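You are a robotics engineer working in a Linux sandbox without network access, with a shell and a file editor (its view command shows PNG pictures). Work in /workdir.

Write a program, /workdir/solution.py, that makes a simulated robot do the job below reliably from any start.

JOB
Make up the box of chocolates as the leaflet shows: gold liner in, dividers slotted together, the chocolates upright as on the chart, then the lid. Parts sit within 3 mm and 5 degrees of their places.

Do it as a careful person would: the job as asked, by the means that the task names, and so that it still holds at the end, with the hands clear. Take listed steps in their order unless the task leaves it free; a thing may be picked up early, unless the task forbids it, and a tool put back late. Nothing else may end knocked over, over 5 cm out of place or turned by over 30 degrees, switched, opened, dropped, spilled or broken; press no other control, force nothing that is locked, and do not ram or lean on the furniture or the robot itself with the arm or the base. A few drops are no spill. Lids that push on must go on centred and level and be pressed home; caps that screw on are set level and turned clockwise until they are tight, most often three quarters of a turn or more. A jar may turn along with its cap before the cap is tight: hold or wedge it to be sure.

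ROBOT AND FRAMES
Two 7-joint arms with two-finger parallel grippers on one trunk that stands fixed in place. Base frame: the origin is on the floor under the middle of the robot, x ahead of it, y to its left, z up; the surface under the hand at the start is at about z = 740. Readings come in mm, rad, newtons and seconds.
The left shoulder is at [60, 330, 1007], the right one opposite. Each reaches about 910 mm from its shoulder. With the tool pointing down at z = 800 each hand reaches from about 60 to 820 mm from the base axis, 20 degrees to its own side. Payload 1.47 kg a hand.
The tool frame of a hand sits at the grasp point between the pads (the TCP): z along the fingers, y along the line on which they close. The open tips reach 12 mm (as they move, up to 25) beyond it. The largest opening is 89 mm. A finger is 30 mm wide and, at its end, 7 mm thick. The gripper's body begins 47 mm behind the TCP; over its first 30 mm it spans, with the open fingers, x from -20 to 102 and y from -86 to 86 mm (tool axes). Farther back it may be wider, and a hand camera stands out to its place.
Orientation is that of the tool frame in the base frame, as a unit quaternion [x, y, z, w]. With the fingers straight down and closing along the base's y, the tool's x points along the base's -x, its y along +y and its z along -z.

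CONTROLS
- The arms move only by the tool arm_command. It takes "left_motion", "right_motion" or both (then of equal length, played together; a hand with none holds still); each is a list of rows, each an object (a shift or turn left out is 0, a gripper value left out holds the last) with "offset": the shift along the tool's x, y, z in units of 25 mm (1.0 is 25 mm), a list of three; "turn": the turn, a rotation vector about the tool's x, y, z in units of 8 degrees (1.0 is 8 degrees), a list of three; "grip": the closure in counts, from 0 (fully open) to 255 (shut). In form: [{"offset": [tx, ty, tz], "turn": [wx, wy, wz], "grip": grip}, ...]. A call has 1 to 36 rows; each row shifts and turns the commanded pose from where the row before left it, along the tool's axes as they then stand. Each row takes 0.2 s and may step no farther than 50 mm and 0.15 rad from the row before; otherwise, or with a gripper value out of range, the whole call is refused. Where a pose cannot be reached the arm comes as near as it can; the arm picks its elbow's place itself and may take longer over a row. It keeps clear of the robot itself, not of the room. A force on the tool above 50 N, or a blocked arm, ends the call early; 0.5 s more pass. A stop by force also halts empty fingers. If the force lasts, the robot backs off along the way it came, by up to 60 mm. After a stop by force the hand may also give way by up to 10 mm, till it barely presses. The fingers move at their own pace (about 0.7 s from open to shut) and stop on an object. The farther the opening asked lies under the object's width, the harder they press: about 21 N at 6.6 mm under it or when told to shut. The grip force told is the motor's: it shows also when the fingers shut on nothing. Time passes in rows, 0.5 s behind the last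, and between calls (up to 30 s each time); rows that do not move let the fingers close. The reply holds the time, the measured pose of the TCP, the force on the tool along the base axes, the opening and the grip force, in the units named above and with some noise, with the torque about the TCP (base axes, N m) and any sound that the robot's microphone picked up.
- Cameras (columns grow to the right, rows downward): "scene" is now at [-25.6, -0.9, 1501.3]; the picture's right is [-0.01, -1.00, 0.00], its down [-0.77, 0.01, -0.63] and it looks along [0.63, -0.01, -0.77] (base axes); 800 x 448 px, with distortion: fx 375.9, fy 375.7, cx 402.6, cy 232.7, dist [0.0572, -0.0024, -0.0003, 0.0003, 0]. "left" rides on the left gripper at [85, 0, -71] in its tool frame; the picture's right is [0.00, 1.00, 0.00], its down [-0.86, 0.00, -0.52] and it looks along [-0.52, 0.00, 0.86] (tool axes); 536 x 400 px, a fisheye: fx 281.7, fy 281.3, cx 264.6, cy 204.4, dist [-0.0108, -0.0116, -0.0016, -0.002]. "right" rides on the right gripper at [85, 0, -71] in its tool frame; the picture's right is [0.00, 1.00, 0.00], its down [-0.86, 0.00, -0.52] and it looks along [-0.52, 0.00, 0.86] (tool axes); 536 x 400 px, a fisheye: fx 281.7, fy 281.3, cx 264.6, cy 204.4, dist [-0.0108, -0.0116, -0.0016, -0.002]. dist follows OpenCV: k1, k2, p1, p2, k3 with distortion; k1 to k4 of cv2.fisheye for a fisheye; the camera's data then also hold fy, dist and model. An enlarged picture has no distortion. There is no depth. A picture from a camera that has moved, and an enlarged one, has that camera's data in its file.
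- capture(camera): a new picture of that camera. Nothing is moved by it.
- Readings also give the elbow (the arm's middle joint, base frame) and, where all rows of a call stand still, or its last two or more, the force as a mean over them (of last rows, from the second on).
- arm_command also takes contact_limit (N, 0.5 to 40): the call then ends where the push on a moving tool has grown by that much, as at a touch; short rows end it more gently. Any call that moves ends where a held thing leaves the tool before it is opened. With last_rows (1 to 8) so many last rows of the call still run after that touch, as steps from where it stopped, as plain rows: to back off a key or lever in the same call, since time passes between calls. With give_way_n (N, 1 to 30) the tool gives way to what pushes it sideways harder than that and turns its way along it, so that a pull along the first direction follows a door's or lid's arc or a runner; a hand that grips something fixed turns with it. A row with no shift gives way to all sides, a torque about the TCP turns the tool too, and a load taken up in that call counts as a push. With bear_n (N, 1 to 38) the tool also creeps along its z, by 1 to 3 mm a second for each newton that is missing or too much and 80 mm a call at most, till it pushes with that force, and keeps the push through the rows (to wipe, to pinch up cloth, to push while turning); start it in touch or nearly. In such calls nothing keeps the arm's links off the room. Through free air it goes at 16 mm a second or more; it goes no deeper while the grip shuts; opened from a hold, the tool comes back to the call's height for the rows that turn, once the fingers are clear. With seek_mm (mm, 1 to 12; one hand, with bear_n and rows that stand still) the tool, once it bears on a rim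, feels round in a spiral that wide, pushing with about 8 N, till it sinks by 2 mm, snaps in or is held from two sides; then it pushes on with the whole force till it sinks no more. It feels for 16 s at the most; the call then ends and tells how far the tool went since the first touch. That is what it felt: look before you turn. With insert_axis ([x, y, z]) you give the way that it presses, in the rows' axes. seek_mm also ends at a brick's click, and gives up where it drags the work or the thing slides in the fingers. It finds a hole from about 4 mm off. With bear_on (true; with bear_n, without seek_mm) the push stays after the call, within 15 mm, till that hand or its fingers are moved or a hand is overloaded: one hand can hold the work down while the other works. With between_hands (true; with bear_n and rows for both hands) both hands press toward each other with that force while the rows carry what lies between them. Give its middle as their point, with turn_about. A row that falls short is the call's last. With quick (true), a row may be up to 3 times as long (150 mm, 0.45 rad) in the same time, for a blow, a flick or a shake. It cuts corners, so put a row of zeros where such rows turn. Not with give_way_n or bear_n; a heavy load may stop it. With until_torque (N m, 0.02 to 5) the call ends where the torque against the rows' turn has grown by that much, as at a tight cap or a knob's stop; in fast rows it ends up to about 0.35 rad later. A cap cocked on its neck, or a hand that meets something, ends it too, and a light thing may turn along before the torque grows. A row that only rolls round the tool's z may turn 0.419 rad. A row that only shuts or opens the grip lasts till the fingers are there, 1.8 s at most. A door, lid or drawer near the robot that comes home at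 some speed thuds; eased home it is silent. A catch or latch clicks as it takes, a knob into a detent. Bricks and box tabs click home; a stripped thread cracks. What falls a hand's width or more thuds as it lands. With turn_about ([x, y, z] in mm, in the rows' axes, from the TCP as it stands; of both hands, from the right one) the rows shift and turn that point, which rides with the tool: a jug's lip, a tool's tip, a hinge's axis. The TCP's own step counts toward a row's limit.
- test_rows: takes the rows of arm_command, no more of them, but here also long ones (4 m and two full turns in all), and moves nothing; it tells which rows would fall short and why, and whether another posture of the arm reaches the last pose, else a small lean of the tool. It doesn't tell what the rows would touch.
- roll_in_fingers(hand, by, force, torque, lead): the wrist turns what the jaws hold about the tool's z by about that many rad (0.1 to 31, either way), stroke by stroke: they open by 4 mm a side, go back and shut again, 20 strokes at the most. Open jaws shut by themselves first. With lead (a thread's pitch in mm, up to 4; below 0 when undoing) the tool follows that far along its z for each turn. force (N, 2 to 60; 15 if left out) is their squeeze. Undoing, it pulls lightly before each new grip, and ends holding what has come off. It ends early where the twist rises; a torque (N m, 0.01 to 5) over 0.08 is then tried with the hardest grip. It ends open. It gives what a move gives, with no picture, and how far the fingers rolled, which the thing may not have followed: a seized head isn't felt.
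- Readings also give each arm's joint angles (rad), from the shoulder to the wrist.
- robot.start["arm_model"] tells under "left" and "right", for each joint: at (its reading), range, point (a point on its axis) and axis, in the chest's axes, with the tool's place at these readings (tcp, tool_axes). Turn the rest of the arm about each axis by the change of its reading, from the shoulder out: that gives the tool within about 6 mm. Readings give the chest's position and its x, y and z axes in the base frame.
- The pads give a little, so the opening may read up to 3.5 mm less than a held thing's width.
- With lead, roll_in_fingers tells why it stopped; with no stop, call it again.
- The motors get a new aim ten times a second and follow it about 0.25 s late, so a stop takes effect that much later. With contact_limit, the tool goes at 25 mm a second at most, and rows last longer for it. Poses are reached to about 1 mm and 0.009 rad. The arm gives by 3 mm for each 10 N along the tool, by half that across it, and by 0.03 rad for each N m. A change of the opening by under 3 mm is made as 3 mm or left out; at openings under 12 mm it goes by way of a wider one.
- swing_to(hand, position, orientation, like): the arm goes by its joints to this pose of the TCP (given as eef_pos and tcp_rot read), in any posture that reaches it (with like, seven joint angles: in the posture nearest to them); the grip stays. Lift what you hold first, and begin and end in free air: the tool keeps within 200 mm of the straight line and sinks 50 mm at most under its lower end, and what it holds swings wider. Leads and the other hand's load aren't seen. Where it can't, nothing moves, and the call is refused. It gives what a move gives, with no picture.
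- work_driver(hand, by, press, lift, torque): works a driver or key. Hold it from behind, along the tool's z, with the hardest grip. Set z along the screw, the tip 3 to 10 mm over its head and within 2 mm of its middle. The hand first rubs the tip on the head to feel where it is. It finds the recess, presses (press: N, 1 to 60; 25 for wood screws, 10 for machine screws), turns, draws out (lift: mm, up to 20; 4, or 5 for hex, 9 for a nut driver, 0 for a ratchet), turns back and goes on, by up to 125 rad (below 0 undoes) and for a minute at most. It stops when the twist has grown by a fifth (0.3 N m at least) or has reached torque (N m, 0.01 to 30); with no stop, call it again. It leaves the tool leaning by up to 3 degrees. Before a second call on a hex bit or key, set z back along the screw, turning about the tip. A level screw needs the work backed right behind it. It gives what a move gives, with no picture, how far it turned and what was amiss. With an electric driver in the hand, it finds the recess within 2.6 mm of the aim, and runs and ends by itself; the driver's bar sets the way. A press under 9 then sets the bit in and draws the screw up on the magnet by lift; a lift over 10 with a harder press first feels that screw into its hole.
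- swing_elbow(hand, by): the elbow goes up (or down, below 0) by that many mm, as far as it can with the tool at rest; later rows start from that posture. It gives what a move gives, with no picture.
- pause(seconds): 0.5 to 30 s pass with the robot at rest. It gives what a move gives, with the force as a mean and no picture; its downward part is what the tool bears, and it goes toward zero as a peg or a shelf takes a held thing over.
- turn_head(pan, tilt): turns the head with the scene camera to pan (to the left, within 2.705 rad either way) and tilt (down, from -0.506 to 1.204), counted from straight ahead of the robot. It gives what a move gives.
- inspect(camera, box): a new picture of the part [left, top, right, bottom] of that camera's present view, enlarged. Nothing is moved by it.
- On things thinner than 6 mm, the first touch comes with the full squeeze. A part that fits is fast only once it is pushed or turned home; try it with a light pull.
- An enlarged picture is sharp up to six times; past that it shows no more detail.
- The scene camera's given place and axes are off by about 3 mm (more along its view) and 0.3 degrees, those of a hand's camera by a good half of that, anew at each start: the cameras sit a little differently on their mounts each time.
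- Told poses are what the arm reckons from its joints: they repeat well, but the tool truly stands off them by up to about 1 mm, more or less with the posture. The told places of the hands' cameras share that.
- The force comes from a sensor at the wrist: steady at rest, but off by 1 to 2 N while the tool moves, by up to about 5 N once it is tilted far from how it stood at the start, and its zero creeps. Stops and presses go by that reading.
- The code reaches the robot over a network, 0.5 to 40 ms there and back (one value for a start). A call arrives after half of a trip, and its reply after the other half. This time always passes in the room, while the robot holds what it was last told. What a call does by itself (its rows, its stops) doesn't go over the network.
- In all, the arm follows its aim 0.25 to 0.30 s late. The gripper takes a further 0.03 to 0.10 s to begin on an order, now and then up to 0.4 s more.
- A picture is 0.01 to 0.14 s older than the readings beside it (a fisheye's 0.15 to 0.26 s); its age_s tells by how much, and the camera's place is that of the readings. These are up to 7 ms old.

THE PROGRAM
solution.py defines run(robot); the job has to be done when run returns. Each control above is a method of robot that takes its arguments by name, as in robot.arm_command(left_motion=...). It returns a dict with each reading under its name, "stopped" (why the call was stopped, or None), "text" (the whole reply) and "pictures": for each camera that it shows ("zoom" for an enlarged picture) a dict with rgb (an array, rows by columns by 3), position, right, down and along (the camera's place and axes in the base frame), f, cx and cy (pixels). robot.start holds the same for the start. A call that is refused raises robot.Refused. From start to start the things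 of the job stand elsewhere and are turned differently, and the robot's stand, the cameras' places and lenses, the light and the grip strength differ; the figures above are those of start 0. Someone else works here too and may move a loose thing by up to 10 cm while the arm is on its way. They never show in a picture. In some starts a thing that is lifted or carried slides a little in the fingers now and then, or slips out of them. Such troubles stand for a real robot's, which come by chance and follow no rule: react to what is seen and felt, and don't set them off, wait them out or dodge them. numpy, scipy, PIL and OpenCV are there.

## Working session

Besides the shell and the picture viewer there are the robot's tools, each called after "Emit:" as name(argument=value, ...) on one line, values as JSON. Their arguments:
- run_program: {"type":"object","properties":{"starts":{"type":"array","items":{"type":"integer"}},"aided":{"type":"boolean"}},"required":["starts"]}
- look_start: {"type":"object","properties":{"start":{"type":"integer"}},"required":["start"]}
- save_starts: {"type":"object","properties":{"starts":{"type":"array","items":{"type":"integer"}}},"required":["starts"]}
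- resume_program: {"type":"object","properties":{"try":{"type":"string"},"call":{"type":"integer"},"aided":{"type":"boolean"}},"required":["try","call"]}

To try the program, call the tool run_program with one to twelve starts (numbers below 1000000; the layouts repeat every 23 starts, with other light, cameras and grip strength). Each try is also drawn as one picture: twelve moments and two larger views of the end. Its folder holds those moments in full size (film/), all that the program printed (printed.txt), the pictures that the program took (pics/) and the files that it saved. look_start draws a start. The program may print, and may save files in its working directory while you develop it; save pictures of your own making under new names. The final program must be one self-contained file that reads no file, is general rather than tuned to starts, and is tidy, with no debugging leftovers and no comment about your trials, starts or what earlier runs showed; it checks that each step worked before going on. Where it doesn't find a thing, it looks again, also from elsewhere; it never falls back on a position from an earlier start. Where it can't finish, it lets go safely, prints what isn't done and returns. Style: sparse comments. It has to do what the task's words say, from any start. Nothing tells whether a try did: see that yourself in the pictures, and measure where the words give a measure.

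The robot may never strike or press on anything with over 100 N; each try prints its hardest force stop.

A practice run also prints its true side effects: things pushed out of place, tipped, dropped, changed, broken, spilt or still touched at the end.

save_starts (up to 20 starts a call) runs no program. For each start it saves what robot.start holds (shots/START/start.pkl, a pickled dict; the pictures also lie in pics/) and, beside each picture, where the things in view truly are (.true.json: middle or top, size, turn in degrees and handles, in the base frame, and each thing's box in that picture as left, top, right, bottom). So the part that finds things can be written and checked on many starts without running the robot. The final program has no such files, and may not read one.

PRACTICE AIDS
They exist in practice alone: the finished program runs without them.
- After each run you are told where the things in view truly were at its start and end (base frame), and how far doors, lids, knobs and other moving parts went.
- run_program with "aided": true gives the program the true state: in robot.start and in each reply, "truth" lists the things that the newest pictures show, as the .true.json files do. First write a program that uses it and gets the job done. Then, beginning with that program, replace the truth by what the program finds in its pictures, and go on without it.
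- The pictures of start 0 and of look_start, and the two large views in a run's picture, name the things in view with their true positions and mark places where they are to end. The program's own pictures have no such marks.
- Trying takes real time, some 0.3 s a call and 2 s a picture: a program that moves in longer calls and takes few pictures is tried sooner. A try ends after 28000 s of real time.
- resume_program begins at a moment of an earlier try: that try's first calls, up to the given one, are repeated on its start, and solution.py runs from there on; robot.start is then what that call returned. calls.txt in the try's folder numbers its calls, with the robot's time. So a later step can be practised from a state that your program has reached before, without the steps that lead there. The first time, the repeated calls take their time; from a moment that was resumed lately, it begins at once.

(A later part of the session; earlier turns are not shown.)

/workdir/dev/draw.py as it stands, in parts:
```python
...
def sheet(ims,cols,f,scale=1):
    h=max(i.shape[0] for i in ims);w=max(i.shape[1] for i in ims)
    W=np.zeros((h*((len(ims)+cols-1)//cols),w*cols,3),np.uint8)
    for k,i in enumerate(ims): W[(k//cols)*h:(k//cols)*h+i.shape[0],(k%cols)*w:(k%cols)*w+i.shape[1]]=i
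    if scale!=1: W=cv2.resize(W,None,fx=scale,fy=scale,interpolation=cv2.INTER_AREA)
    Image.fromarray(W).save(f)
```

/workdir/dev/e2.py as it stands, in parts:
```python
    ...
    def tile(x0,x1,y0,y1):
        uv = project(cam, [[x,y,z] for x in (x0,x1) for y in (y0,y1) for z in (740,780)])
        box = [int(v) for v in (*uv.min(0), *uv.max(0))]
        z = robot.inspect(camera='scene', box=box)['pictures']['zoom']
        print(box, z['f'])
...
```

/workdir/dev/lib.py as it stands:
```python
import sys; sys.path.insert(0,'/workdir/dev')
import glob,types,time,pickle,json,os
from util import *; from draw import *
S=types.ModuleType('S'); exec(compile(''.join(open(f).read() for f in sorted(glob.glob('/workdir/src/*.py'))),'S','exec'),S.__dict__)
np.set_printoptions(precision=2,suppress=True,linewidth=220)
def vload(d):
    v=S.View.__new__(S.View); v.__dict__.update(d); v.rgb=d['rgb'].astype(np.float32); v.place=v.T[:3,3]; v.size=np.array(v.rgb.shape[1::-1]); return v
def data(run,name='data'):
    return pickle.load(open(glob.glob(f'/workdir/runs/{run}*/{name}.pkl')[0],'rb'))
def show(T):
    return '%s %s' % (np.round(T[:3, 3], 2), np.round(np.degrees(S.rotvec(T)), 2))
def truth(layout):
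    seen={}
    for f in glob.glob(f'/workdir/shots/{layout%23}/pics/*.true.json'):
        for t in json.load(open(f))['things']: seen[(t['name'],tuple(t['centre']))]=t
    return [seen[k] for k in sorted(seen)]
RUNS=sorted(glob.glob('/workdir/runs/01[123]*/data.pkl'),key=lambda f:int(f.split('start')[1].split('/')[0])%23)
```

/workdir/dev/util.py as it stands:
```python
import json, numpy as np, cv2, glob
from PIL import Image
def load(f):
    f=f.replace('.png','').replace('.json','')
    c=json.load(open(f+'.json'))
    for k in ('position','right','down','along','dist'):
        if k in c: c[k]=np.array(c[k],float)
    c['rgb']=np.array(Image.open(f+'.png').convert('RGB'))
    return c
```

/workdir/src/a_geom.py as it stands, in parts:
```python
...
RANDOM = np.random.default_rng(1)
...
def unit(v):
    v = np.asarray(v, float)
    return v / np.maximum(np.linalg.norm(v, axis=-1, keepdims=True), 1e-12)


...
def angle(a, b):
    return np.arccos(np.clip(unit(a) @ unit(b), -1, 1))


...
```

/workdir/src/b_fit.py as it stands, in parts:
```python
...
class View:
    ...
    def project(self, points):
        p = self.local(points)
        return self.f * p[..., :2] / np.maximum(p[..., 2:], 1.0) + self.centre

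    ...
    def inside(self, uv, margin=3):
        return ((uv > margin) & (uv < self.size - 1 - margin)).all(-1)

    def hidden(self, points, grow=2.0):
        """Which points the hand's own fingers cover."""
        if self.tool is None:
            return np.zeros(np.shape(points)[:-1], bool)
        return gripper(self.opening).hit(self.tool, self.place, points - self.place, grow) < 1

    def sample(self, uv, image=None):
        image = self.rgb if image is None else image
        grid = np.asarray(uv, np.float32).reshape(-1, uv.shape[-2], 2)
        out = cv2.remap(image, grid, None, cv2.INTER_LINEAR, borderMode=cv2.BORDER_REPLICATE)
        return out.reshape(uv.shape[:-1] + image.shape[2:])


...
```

View /workdir/dev/m1.png

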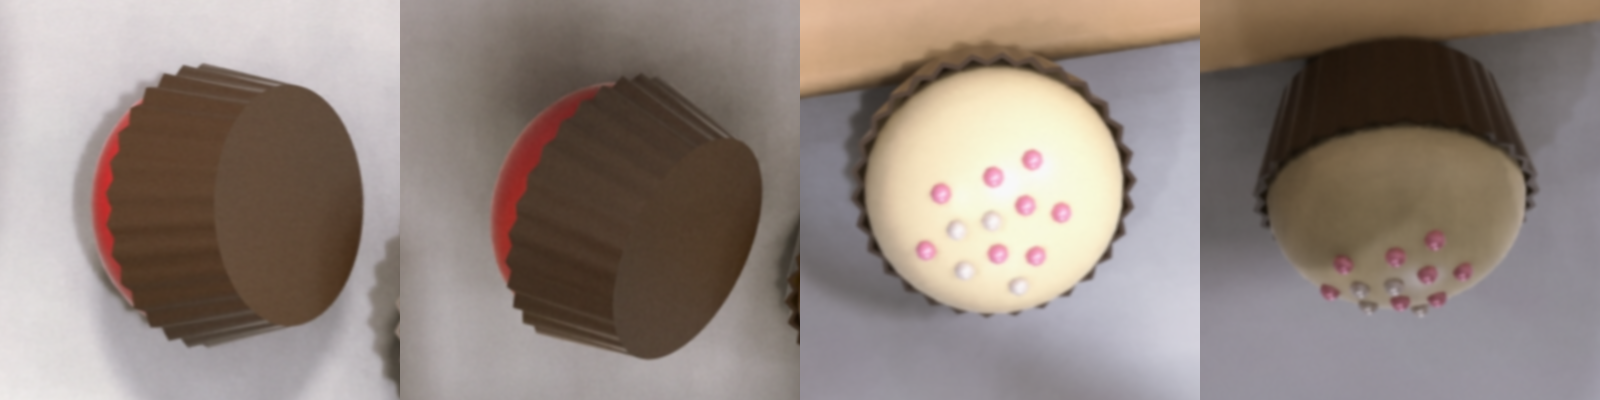

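```bash
cd /workdir; cat > src/b_sweet.py <<'E'


# ---------------------------------------------------------------- the pose and kind of a chocolate

# Colours as (log red/green, log green/blue, log brightness beside its surroundings), with their spreads.
DOMES = {'raspberry': ((1.05, 0.03, 0.0), (0.25, 0.16, 0.45)), 'white': ((0.12, 0.24, 0.2), (0.1, 0.13, 0.28)),
         'green tea': ((-0.1, 0.75, -0.1), (0.12, 0.18, 0.45)), 'dark': ((0.32, 0.26, -0.65), (0.14, 0.14, 0.33)),
         'gold foil': ((0.3, 1.0, 0.0), (0.12, 0.22, 0.5)), 'strawberry': ((0.52, -0.08, 0.1), (0.14, 0.14, 0.4))}
DECORATED = {'raspberry': 0.1, 'white': 0.0, 'green tea': 0.0, 'dark': 0.25, 'gold foil': 0.05, 'strawberry': 0.25}
CREAM, CUP = ((0.13, 0.2, 0.15), (0.14, 0.18, 0.4)), ((0.24, 0.26, -0.85), (0.14, 0.16, 0.33))
KINDS = list(DOMES)
ARC = np.linspace(0, np.pi / 2, 8)
PROFILE = np.vstack([[(11.4, -10.5), (13.6, 1.5)], np.stack([12.7 * np.cos(ARC), 2.5 + 8 * np.sin(ARC)], 1)])
HEIGHT, RADIUS = 21.0, 13.5


def hues(rgb):
    light = np.log(rgb + 12)
    return np.stack([light[..., 0] - light[..., 1], light[..., 1] - light[..., 2], light.max(-1)], -1)


def likeness(colours, middle, spread):
    return np.exp(-0.5 * (((colours - np.float32(middle)) / np.float32(spread)) ** 2).sum(-1))


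def surface():
    """Rings (radius, height, normal, area, part) on a chocolate: part 0 is the cup, 1 the dome."""
    rings = [(r, -10.5, 0, -1, 0.6 * r * 3.8, 0) for r in (2.0, 5.7, 9.4)]
    rings += [(11.4 + 2.2 * s, 12 * s - 10.5, 0.98, -0.18, 49, 0) for s in (0.17, 0.5, 0.83)]
    for a in np.radians([9, 27, 45, 63, 81]):
        n = np.array([8 * np.cos(a), 12.7 * np.sin(a)])
        rings.append((12.7 * np.cos(a), 2.5 + 8 * np.sin(a), *unit(n), 4 * np.cos(a) * np.linalg.norm(n), 1))
    turn = np.arange(14) * np.pi / 7
    r, z, nr, nz, area, part = np.repeat(np.array(rings), 14, axis=0).T
    turn = np.tile(turn, len(rings)) + z + r
    return (np.stack([r * np.cos(turn), r * np.sin(turn), z], 1),
            np.stack([nr * np.cos(turn), nr * np.sin(turn), nz], 1), area, part == 1)


class Patch:
    """The part of a picture round a chocolate, seen straight on, with its edges and colours."""
    PIXEL, SIZE = 0.4, 140
    POINTS, NORMALS, AREAS, ON_DOME = surface()

    def __init__(self, view, centre):
        self.place, self.depth = view.place, np.linalg.norm(centre - view.place)
        along = unit(centre - view.place)
        right = unit(np.cross(view.T[:3, 1], along))
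        self.axes = np.stack([right, np.cross(along, right), along], 1)
        grid = (np.arange(self.SIZE) - (self.SIZE - 1) / 2) * self.PIXEL
        points = centre + grid[None, :, None] * right + grid[:, None, None] * self.axes[:, 1]
        uv = view.project(points)
        scale = view.f / self.depth
        rgb = view.sample(uv, cv2.GaussianBlur(view.rgb, (0, 0), max(0.5, 0.25 * scale)))
        seen = view.inside(uv, 0) & ~np.kron(view.hidden(points[1::4, 1::4], 1.0), np.ones((4, 4), bool))
        self.colours = hues(rgb)
        around = seen & (abs(np.hypot(grid[:, None], grid) - 19) < 3)
        self.colours[..., 2] -= np.median(self.colours[around, 2]) if around.any() else 5.0
        gy, gx = np.gradient(cv2.GaussianBlur(np.log(rgb + 12), (0, 0), 0.8), axis=(0, 1))
        faint = 0.05 * min(1.0, 0.3 * scale + 0.2)
        weight = seen / ((gx * gx + gy * gy).sum(-1) + faint ** 2)
        self.lines = np.float32(np.stack([(gx * gx - gy * gy).sum(-1), 2 * (gx * gy).sum(-1)], -1) * weight[..., None])
        cream = likeness(self.colours, *CREAM)
        fits = [likeness(self.colours, *CUP)]
        fits += [np.maximum(likeness(self.colours, *DOMES[k]), 1.6 * DECORATED[k] * cream) * (1 - DECORATED[k] / 2)
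                 for k in KINDS]
        self.fits = np.float32(np.where(seen[..., None], np.log(np.stack(fits, -1) + 0.03), -1.5))
        self.blur(1.0)

    def blur(self, mm):
        size = mm / self.PIXEL
        self.edge_map = cv2.GaussianBlur(self.lines, (0, 0), size) * np.hypot(1, 1.6 * mm)
        self.fit_maps = [cv2.GaussianBlur(self.fits[..., i:i + 4], (0, 0), max(size, 1.5)) for i in (0, 4)]

    def pick(self, image, points):
        uv = np.float32(points[..., :2] / points[..., 2:] * (self.depth / self.PIXEL) + (self.SIZE - 1) / 2)
        return cv2.remap(image, uv, None, cv2.INTER_LINEAR, borderMode=cv2.BORDER_REPLICATE)

    def along(self, points, seen=True):
        """Length of a closed line that lies on edges of the picture, and its whole length."""
        step = np.roll(points[..., :2], -1, 1) - points[..., :2]
        length = np.linalg.norm(step, axis=-1) + 1e-6
        lines = self.pick(self.edge_map, (points + np.roll(points, -1, 1)) / 2)
        on = ((step[..., 1] ** 2 - step[..., 0] ** 2) * lines[..., 0] - 2 * step[..., 0] * step[..., 1] * lines[..., 1])
        return (on / length * seen).sum(1), (length * seen).sum(1)

    def score(self, centres, axes):
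        """For each pose: how well the outline lies on edges, and how well the colours suit each kind."""
        c, a = ((centres - self.place) @ self.axes)[:, None], (axes @ self.axes)[:, None]
        sight = unit(c)
        turn = np.arange(32) * np.pi / 16
        n = np.stack([np.cos(turn), np.sin(turn), 0 * turn], 1)
        n = unit(n - sight * ((n * sight).sum(-1, keepdims=True) + RADIUS / self.depth))
        s = (n * a).sum(-1, keepdims=True)
        r, z = np.moveaxis(PROFILE[(np.sqrt(np.maximum(1 - s * s, 0)) * PROFILE[:, 0] + s * PROFILE[:, 1]).argmax(-1)], -1, 0)
        on, length = self.along(c + r[..., None] * unit(n - s * a) + z[..., None] * a)
        u = unit(np.cross(a, [0.31, 0.57, 0.76]))
        frame = np.concatenate([u, np.cross(a, u), a], 1)
        out = np.stack([np.cos(turn), np.sin(turn), 0 * turn], 1) @ frame
        near = np.clip(-3 * (out * sight).sum(-1), 0, 1)
        rim = self.along(c + 13.0 * out + 1.8 * a, near)[0]
        points = c + self.POINTS @ frame
        weight = np.maximum(-((self.NORMALS @ frame) * unit(points)).sum(-1), 0) * self.AREAS
        fits = np.concatenate([self.pick(image, points) for image in self.fit_maps], -1)
        colour = (weight[..., None] * np.where(self.ON_DOME[:, None], fits[..., 1:], fits[..., :1])).sum(1)
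        return (on + 0.4 * rim) / length, colour / weight.sum(1)[:, None], (weight * self.ON_DOME).sum(1) / weight.sum(1)


class Chocolate:
    def __init__(self, centre, axis=Z, kind=None, quality=0.0):
        self.centre, self.axis, self.kind, self.quality = np.array(centre, float), np.array(axis, float), kind, quality

    @property
    def tilt(self):
        return angle(self.axis, Z)


def fit_chocolate(views, centre, spread, axis=None, lean=0.2, count=900):
    """Fits a chocolate near centre (spread: mm along x, y, z); with no axis given it may lie any way."""
    patches = [Patch(view, centre) for view in views]
    spread = np.array(spread, float)

    def value(centres, axes):
        edge, colour, dome = (np.mean(v, 0) for v in zip(*[p.score(centres, axes) for p in patches]))
        prior = 0.01 * (((centres - centre) / spread) ** 2).sum(1)
        if axis is not None:
            prior += 0.02 * (1 - axes @ axis) / lean ** 2
        return edge + 0.35 * colour.max(1) - prior, edge, colour, dome

    centres = centre + RANDOM.normal(size=(2 * count, 3)) * spread
    if axis is None:
        axes = unit(RANDOM.normal(size=centres.shape) + 3 * Z * (RANDOM.random((2 * count, 1)) < 0.3))
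    else:
        axes = unit(axis + lean * RANDOM.normal(size=centres.shape))
    for blur, keep in ((1.5, 60), (1.1, 40), (0.8, 25), (0.5, 15), (0.35, 10), (0.3, 6), (0.3, 1)):
        for patch in patches:
            patch.blur(blur)
        values, edge, colour, dome = value(centres, axes)
        best = np.argsort(-values)[:keep]
        if keep == 1:
            break
        parents = np.concatenate([best, RANDOM.choice(best, count)])
        noise = RANDOM.normal(size=(2, len(parents), 3)) * RANDOM.random((len(parents), 1)) * blur
        noise[:, :keep] = 0
        centres = centres[parents] + noise[0] * np.minimum(spread, [1.5, 1.5, 2.5])
        axes = unit(axes[parents] + noise[1] * min(lean, 0.25) * 1.5)
    i = best[0]
    kind = KINDS[colour[i].argmax()] if dome[i] > 0.3 else None
    found = Chocolate(centres[i], axes[i], kind, edge[i] + 0.35 * colour[i].max())
    found.edge, found.colour = edge[i], colour[i]
    return found
E
cat > dev/a15.py <<'E'
from lib import *
def drawc(v,c,px=.2,n=220,centre=None):
    centre=c.centre if centre is None else centre
    w=S.unit(centre-v.place); e1=S.unit(np.cross(v.T[:3,1],w)); e2=np.cross(w,e1); g=(np.arange(n)-(n-1)/2)*px
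    im=v.sample(v.project(centre+g[None,:,None]*e1+g[:,None,None]*e2)).clip(0,255).astype(np.uint8).copy(); D=np.linalg.norm(centre-v.place)
    u=S.unit(np.cross(c.axis,[.31,.57,.76])); t=np.linspace(0,6.28,40)[:,None]; o=np.cos(t)*u+np.sin(t)*np.cross(c.axis,u)
    for (r,z),col in zip(S.PROFILE[[0,1,6,9]],[(0,0,255),(0,255,255),(0,255,0),(0,255,0)]):
        p=c.centre+r*o+z*c.axis-v.place; q=np.c_[p@e1,p@e2]/(p@w)[:,None]*D/px+(n-1)/2
        for x,y in q.round().astype(int):
            if 0<=x<n and 0<=y<n: im[y,x]=col
    return im
if __name__=='__main__':
    allc=[x for f in sorted(glob.glob('/workdir/runs/014*/chocs.pkl')) for x in pickle.load(open(f,'rb'))]
    rng=np.random.default_rng(0); ims=[];res=[];t0=time.time()
    for k,(t,vs) in enumerate(allc):
        c=np.array(t['centre'],float); vs=list(map(vload,vs))
        f=S.fit_chocolate(vs,c+rng.normal(size=3)*[2.5,2.5,3],[3,3,4])
        e=f.centre-c; dt=np.degrees(f.tilt)-t['tilt']; res.append([*e,dt,f.quality,f.edge,f.colour.max()])
        bad=abs(dt)>7 or np.linalg.norm(e)>2 or not t['name'].startswith(str(f.kind))
        if bad: print(k,t['name'],t['tilt'],f.kind,e,round(dt,1),round(f.quality,2),round(f.edge,2),f.colour)
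        if bad or k%12==0: ims+=[drawc(v,f) for v in vs]
    res=np.array(res); print((time.time()-t0)/len(allc),'med',np.median(res,0),'mad',np.median(abs(res-np.median(res,0)),0),'q',np.sort(res[:,4])[:6])
    sheet(ims[:32],8,'m1.png')
E
cd dev; python3 a15.py
```

```text
0 dark chocolate 0 dark [-1.   -0.48  2.39] 9.1 0.58 0.82 [-2.7  -2.5  -3.16 -0.68 -2.86 -2.42]
1 dark chocolate 0 dark [-2.18 -1.69  0.45] 8.1 0.5 0.77 [-2.82 -2.63 -3.28 -0.77 -2.96 -2.54]
2 gold foil chocolate 0 gold foil [-0.7  -0.29  0.34] 19.4 0.62 0.88 [-3.18 -3.12 -3.18 -3.07 -0.74 -3.12]
3 green tea chocolate 0 green tea [-2.76  0.34 -0.59] 14.4 0.74 0.85 [-3.29 -3.28 -0.31 -3.22 -3.19 -3.26]
4 raspberry chocolate 131 None [-1.2   0.78  0.82] -1.3 0.95 1.1 [-0.43 -0.58 -0.62 -0.54 -0.59 -0.5 ]
5 strawberry chocolate 0 strawberry [-2.81  0.1  -1.51] 14.9 0.5 0.8 [-2.18 -2.68 -3.28 -2.51 -3.01 -0.86]
6 strawberry chocolate 0 strawberry [-0.05 -1.45  0.7 ] 7.8 0.56 0.78 [-2.04 -2.8  -3.22 -2.71 -3.04 -0.62]
7 white chocolate 0 white [-2.43 -1.36 -0.61] 6.8 0.62 0.88 [-1.9  -0.72 -3.18 -1.24 -2.33 -1.23]
8 gold foil chocolate 0 gold foil [ 0.5   0.35 -0.87] 19.7 0.6 0.84 [-3.3  -3.25 -3.26 -3.22 -0.69 -3.25]
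9 dark chocolate 0 dark [-0.93 -0.67  1.75] 16.9 0.48 0.75 [-2.65 -2.47 -3.07 -0.78 -2.78 -2.4 ]
10 dark chocolate 0 dark [-2.45 -1.46  2.88] 13.4 0.46 0.77 [-2.9  -2.68 -3.39 -0.88 -3.03 -2.61]
11 gold foil chocolate 0 gold foil [-1.65 -0.05  0.11] 13.2 0.59 0.91 [-3.21 -3.18 -3.23 -3.14 -0.91 -3.19]
12 gold foil chocolate 8 gold foil [-3.14 -0.13 -4.  ] 3.7 0.53 0.85 [-3.39 -3.36 -3.41 -3.31 -0.91 -3.36]
13 green tea chocolate 180 None [-2.24  0.05  2.02] -11.9 0.64 0.9 [-0.74 -0.74 -0.74 -0.73 -0.74 -0.73]
14 raspberry chocolate 0 raspberry [-2.78 -0.22 -1.4 ] 11.3 0.56 0.89 [-0.92 -2.99 -3.26 -2.95 -3.15 -2.92]
16 strawberry chocolate 0 strawberry [-0.46 -0.68  1.3 ] 13.5 0.55 0.84 [-1.81 -2.86 -3.21 -2.7  -3.06 -0.83]
17 white chocolate 0 white [-3.21 -0.86 -0.83] 16.6 0.56 0.85 [-1.91 -0.82 -3.1  -1.28 -2.33 -1.27]
18 dark chocolate 0 dark [0.12 0.26 6.69] 6.1 0.11 0.46 [-2.43 -1.73 -3.34 -1.01 -2.73 -1.95]
19 dark chocolate 0 dark [-0.7   0.3   3.76] 15.1 0.53 0.78 [-2.73 -2.46 -3.33 -0.72 -2.93 -2.38]
20 gold foil chocolate 0 gold foil [ 0.04  0.03 -0.61] 8.1 0.61 0.9 [-3.26 -3.23 -3.27 -3.15 -0.81 -3.21]
21 green tea chocolate 0 green tea [1.33 0.53 1.45] 2.0 0.75 0.86 [-3.22 -3.22 -0.32 -3.15 -3.16 -3.2 ]
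22 raspberry chocolate 0 raspberry [ 2.25 -0.68  1.06] 14.4 0.58 0.94 [-1.02 -3.26 -3.47 -3.05 -3.36 -2.89]
23 strawberry chocolate 0 strawberry [1.57 0.05 2.15] 11.8 0.49 0.84 [-2.43 -2.86 -3.25 -2.7  -3.07 -1.  ]
24 strawberry chocolate 0 strawberry [ 0.44 -0.8  -0.37] 14.6 0.61 0.84 [-2.08 -2.69 -3.17 -2.58 -2.96 -0.66]
25 white chocolate 0 white [ 0.06 -0.6   0.93] 10.8 0.67 0.86 [-1.8  -0.55 -3.07 -1.13 -2.23 -1.15]
26 gold foil chocolate 0 gold foil [ 1.69 -1.98 -3.04] 5.5 0.7 0.95 [-3.22 -3.18 -3.26 -3.11 -0.69 -3.16]
28 dark chocolate 0 dark [-0.9   1.03  2.34] 3.1 0.52 0.78 [-2.88 -2.6  -3.45 -0.74 -3.05 -2.53]
29 gold foil chocolate 0 gold foil [-0.86  1.05  0.01] 9.7 0.68 0.92 [-3.24 -3.2  -3.25 -3.1  -0.7  -3.18]
30 gold foil chocolate 0 gold foil [-2.32  1.43 -1.72] 15.6 0.66 0.9 [-3.39 -3.37 -3.39 -3.33 -0.67 -3.36]
31 green tea chocolate 0 green tea [-0.46  1.87 -1.03] 12.7 0.84 0.95 [-3.36 -3.36 -0.31 -3.31 -3.29 -3.33]
32 raspberry chocolate 0 raspberry [-2.52  0.29 -1.58] 4.3 0.57 0.88 [-0.9  -2.95 -3.25 -2.91 -3.13 -2.79]
34 strawberry chocolate 0 strawberry [-0.96  0.74  2.55] 0.9 0.64 0.88 [-2.1  -2.7  -3.28 -2.54 -3.04 -0.7 ]
35 white chocolate 0 white [-2.3   1.7  -0.56] 9.2 0.63 0.84 [-1.85 -0.62 -3.05 -1.18 -2.28 -1.2 ]
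37 dark chocolate 0 dark [0.87 0.34 2.6 ] 7.0 0.48 0.76 [-2.72 -2.48 -3.37 -0.78 -2.94 -2.35]
38 gold foil chocolate 0 gold foil [-0.13 -1.12 -0.5 ] 9.3 0.68 0.94 [-3.23 -3.17 -3.21 -3.08 -0.74 -3.15]
39 gold foil chocolate 0 gold foil [-0.36 -0.2  -1.69] 12.0 0.64 0.93 [-3.34 -3.29 -3.37 -3.23 -0.82 -3.29]
40 green tea chocolate 0 green tea [ 0.02  0.86 -1.84] 9.3 0.78 0.86 [-3.25 -3.26 -0.23 -3.2  -3.21 -3.23]
41 raspberry chocolate 0 raspberry [ 0.63 -0.96 -0.74] 9.5 0.55 0.88 [-0.94 -3.16 -3.34 -3.07 -3.25 -2.71]
42 strawberry chocolate 22 strawberry [-0.05 -0.73 -2.25] -2.0 0.53 0.81 [-2.42 -2.77 -3.24 -2.75 -3.03 -0.8 ]
43 strawberry chocolate 0 strawberry [ 0.35 -0.48 -2.61] 13.0 0.63 0.85 [-2.15 -2.76 -3.13 -2.65 -2.96 -0.64]
44 white chocolate 23 white [ 1.55  0.87 -2.03] 8.1 0.52 0.82 [-1.69 -0.87 -2.7  -1.2  -2.03 -1.16]
45 dark chocolate 0 dark [-1.11  0.56  1.88] 9.5 0.53 0.78 [-2.63 -2.42 -3.15 -0.71 -2.81 -2.31]
46 dark chocolate 0 dark [-1.61  1.11  0.59] 22.2 0.47 0.72 [-2.75 -2.59 -3.17 -0.72 -2.88 -2.49]
47 gold foil chocolate 0 gold foil [-2.69  0.47 -1.83] 9.9 0.69 0.93 [-3.24 -3.2  -3.25 -3.14 -0.68 -3.2 ]
48 green tea chocolate 0 green tea [-1.72 -0.28  0.14] 13.7 0.75 0.87 [-3.24 -3.24 -0.36 -3.18 -3.14 -3.22]
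49 strawberry chocolate 0 strawberry [-0.86 -0.47  1.32] 18.8 0.55 0.83 [-2.25 -2.73 -3.2  -2.63 -2.98 -0.79]
50 strawberry chocolate 0 strawberry [-2.37  0.6  -3.22] 12.7 0.62 0.86 [-1.98 -2.76 -3.15 -2.64 -2.98 -0.68]
51 white chocolate 0 white [-1.79 -1.38 -2.13] 8.6 0.71 0.87 [-1.78 -0.45 -3.14 -1.12 -2.22 -1.1 ]
52 gold foil chocolate 5 gold foil [-0.01 -1.18 -0.63] 13.8 0.61 0.87 [-3.27 -3.22 -3.31 -3.2  -0.74 -3.23]
0.4021135347860831 med [-0.78 -0.09  0.03  9.5   0.59  0.85 -0.74] mad [0.92 0.63 1.28 3.95 0.06 0.04 0.07] q [0.11 0.46 0.47 0.48 0.48 0.49]
```

View /workdir/dev/m1.png

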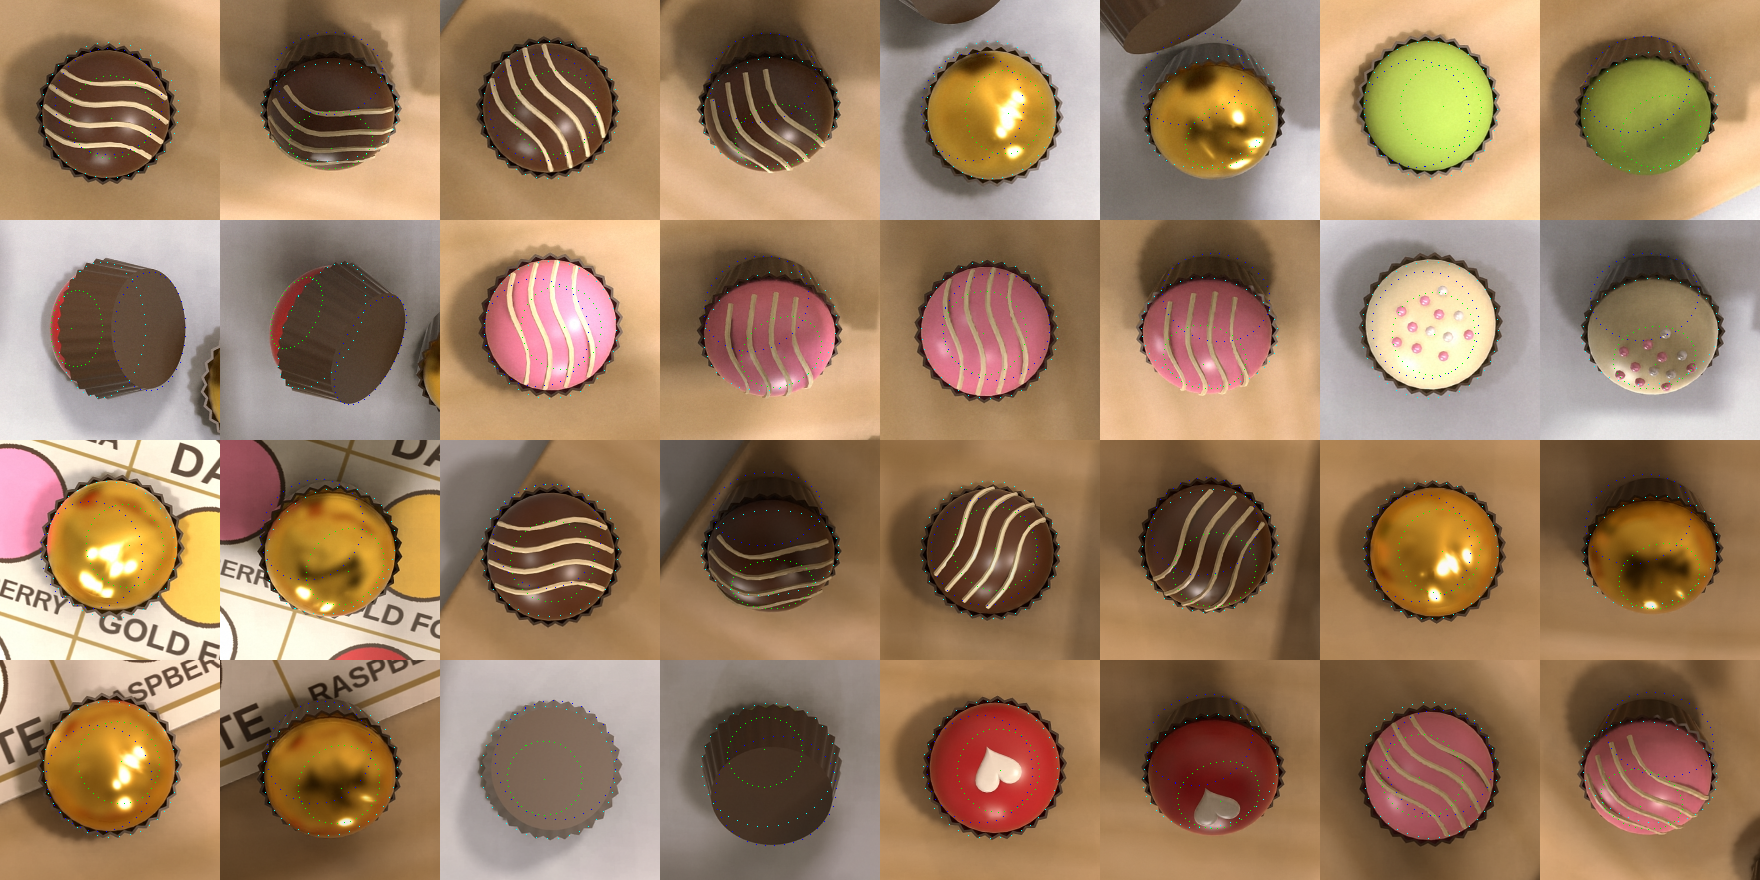

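```bash
cd /workdir && ls -la . src dev && cat mk.sh
```

```text
.:
total 68
drwxr-xr-x  8 agent agent  4096 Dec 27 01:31 .
drwxr-xr-x 22 root  root   4096 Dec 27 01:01 ..
drwxr-xr-x  2 agent agent  4096 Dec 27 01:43 dev
-rwxr-xr-x  1 agent agent   132 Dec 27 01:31 mk.sh
drwxr-xr-x  2 agent agent  4096 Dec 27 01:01 pics
drwxr-xr-x 41 agent agent  4096 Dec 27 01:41 runs
drwxr-xr-x 25 agent agent  4096 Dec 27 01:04 shots
-rw-r--r--  1 agent agent 21830 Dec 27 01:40 solution.py
drwxr-xr-x  2 agent agent  4096 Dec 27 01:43 src
drwxr-xr-x  3 agent agent  4096 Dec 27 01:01 start0

dev:
total 18260
drwxr-xr-x 2 agent agent    4096 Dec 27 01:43 .
drwxr-xr-x 8 agent agent    4096 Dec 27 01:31 ..
-rw-r--r-- 1 agent agent    1089 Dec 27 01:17 a1.py
-rw-r--r-- 1 agent agent    2225 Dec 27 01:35 a10.py
-rw-r--r-- 1 agent agent     808 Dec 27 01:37 a11.py
-rw-r--r-- 1 agent agent     984 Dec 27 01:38 a12.py
-rw-r--r-- 1 agent agent     244 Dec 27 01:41 a13.py
-rw-r--r-- 1 agent agent    1696 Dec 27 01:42 a14.py
-rw-r--r-- 1 agent agent    1671 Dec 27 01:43 a15.py
-rw-r--r-- 1 agent agent    2162 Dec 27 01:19 a2.py
-rw-r--r-- 1 agent agent     619 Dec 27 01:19 a3.py
-rw-r--r-- 1 agent agent    1245 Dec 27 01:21 a4.py
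-rw-r--r-- 1 agent agent     513 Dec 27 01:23 a5.py
-rw-r--r-- 1 agent agent     330 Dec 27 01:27 a6.py
-rw-r--r-- 1 agent agent     685 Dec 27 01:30 a7.py
-rw-r--r-- 1 agent agent     322 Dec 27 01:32 a8.py
-rw-r--r-- 1 agent agent     428 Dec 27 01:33 a9.py
-rw-r--r-- 1 agent agent    3007 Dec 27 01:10 base.py
-rw-r--r-- 1 agent agent     864 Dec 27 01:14 base2.py
-rw-r--r-- 1 agent agent    1354 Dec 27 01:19 draw.py
-rw-r--r-- 1 agent agent    1426 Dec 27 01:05 e1.py
-rw-r--r-- 1 agent agent     714 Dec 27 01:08 e2.py
-rw-r--r-- 1 agent agent    2921 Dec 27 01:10 e3.py
-rw-r--r-- 1 agent agent    1937 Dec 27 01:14 e4.py
-rw-r--r-- 1 agent agent    1556 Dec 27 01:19 e5.py
-rw-r--r-- 1 agent agent    1204 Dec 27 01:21 e6.py
-rw-r--r-- 1 agent agent     826 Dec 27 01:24 e7.py
-rw-r--r-- 1 agent agent    1189 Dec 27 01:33 e8.py
-rw-r--r-- 1 agent agent    1012 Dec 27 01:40 e9.py
-rw-r--r-- 1 agent agent    1373 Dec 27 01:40 hook.py
-rw-r--r-- 1 agent agent     670 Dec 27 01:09 kin.py
-rw-r--r-- 1 agent agent    1036 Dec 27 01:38 lib.py
-rw-r--r-- 1 agent agent 1999455 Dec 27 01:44 m1.png
-rw-r--r-- 1 agent agent 3295069 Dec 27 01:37 m2.png
-rw-r--r-- 1 agent agent 3505033 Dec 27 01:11 m3.png
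-rw-r--r-- 1 agent agent     430 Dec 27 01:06 mont.py
-rw-r--r-- 1 agent agent 2656835 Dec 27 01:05 ov0.png
-rw-r--r-- 1 agent agent 2434277 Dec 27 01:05 ov1.png
-rw-r--r-- 1 agent agent 2656753 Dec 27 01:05 ov2.png
-rw-r--r-- 1 agent agent 1988550 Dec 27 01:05 ov3.png
-rw-r--r-- 1 agent agent     493 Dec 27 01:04 tt.py
-rw-r--r-- 1 agent agent     742 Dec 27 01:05 tt2.py
-rw-r--r-- 1 agent agent     325 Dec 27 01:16 util.py

src:
total 48
drwxr-xr-x 2 agent agent 4096 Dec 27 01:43 .
drwxr-xr-x 8 agent agent 4096 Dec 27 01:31 ..
-rw-r--r-- 1 agent agent 5484 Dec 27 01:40 a_geom.py
-rw-r--r-- 1 agent agent 8648 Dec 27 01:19 b_fit.py
-rw-r--r-- 1 agent agent 8371 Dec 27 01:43 b_sweet.py
-rw-r--r-- 1 agent agent 5313 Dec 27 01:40 c_arm.py
#!/bin/bash
cd /workdir; cat src/*.py dev/hook.py "$@" > solution.py; python3 -c "import ast;ast.parse(open('solution.py').read())"
```

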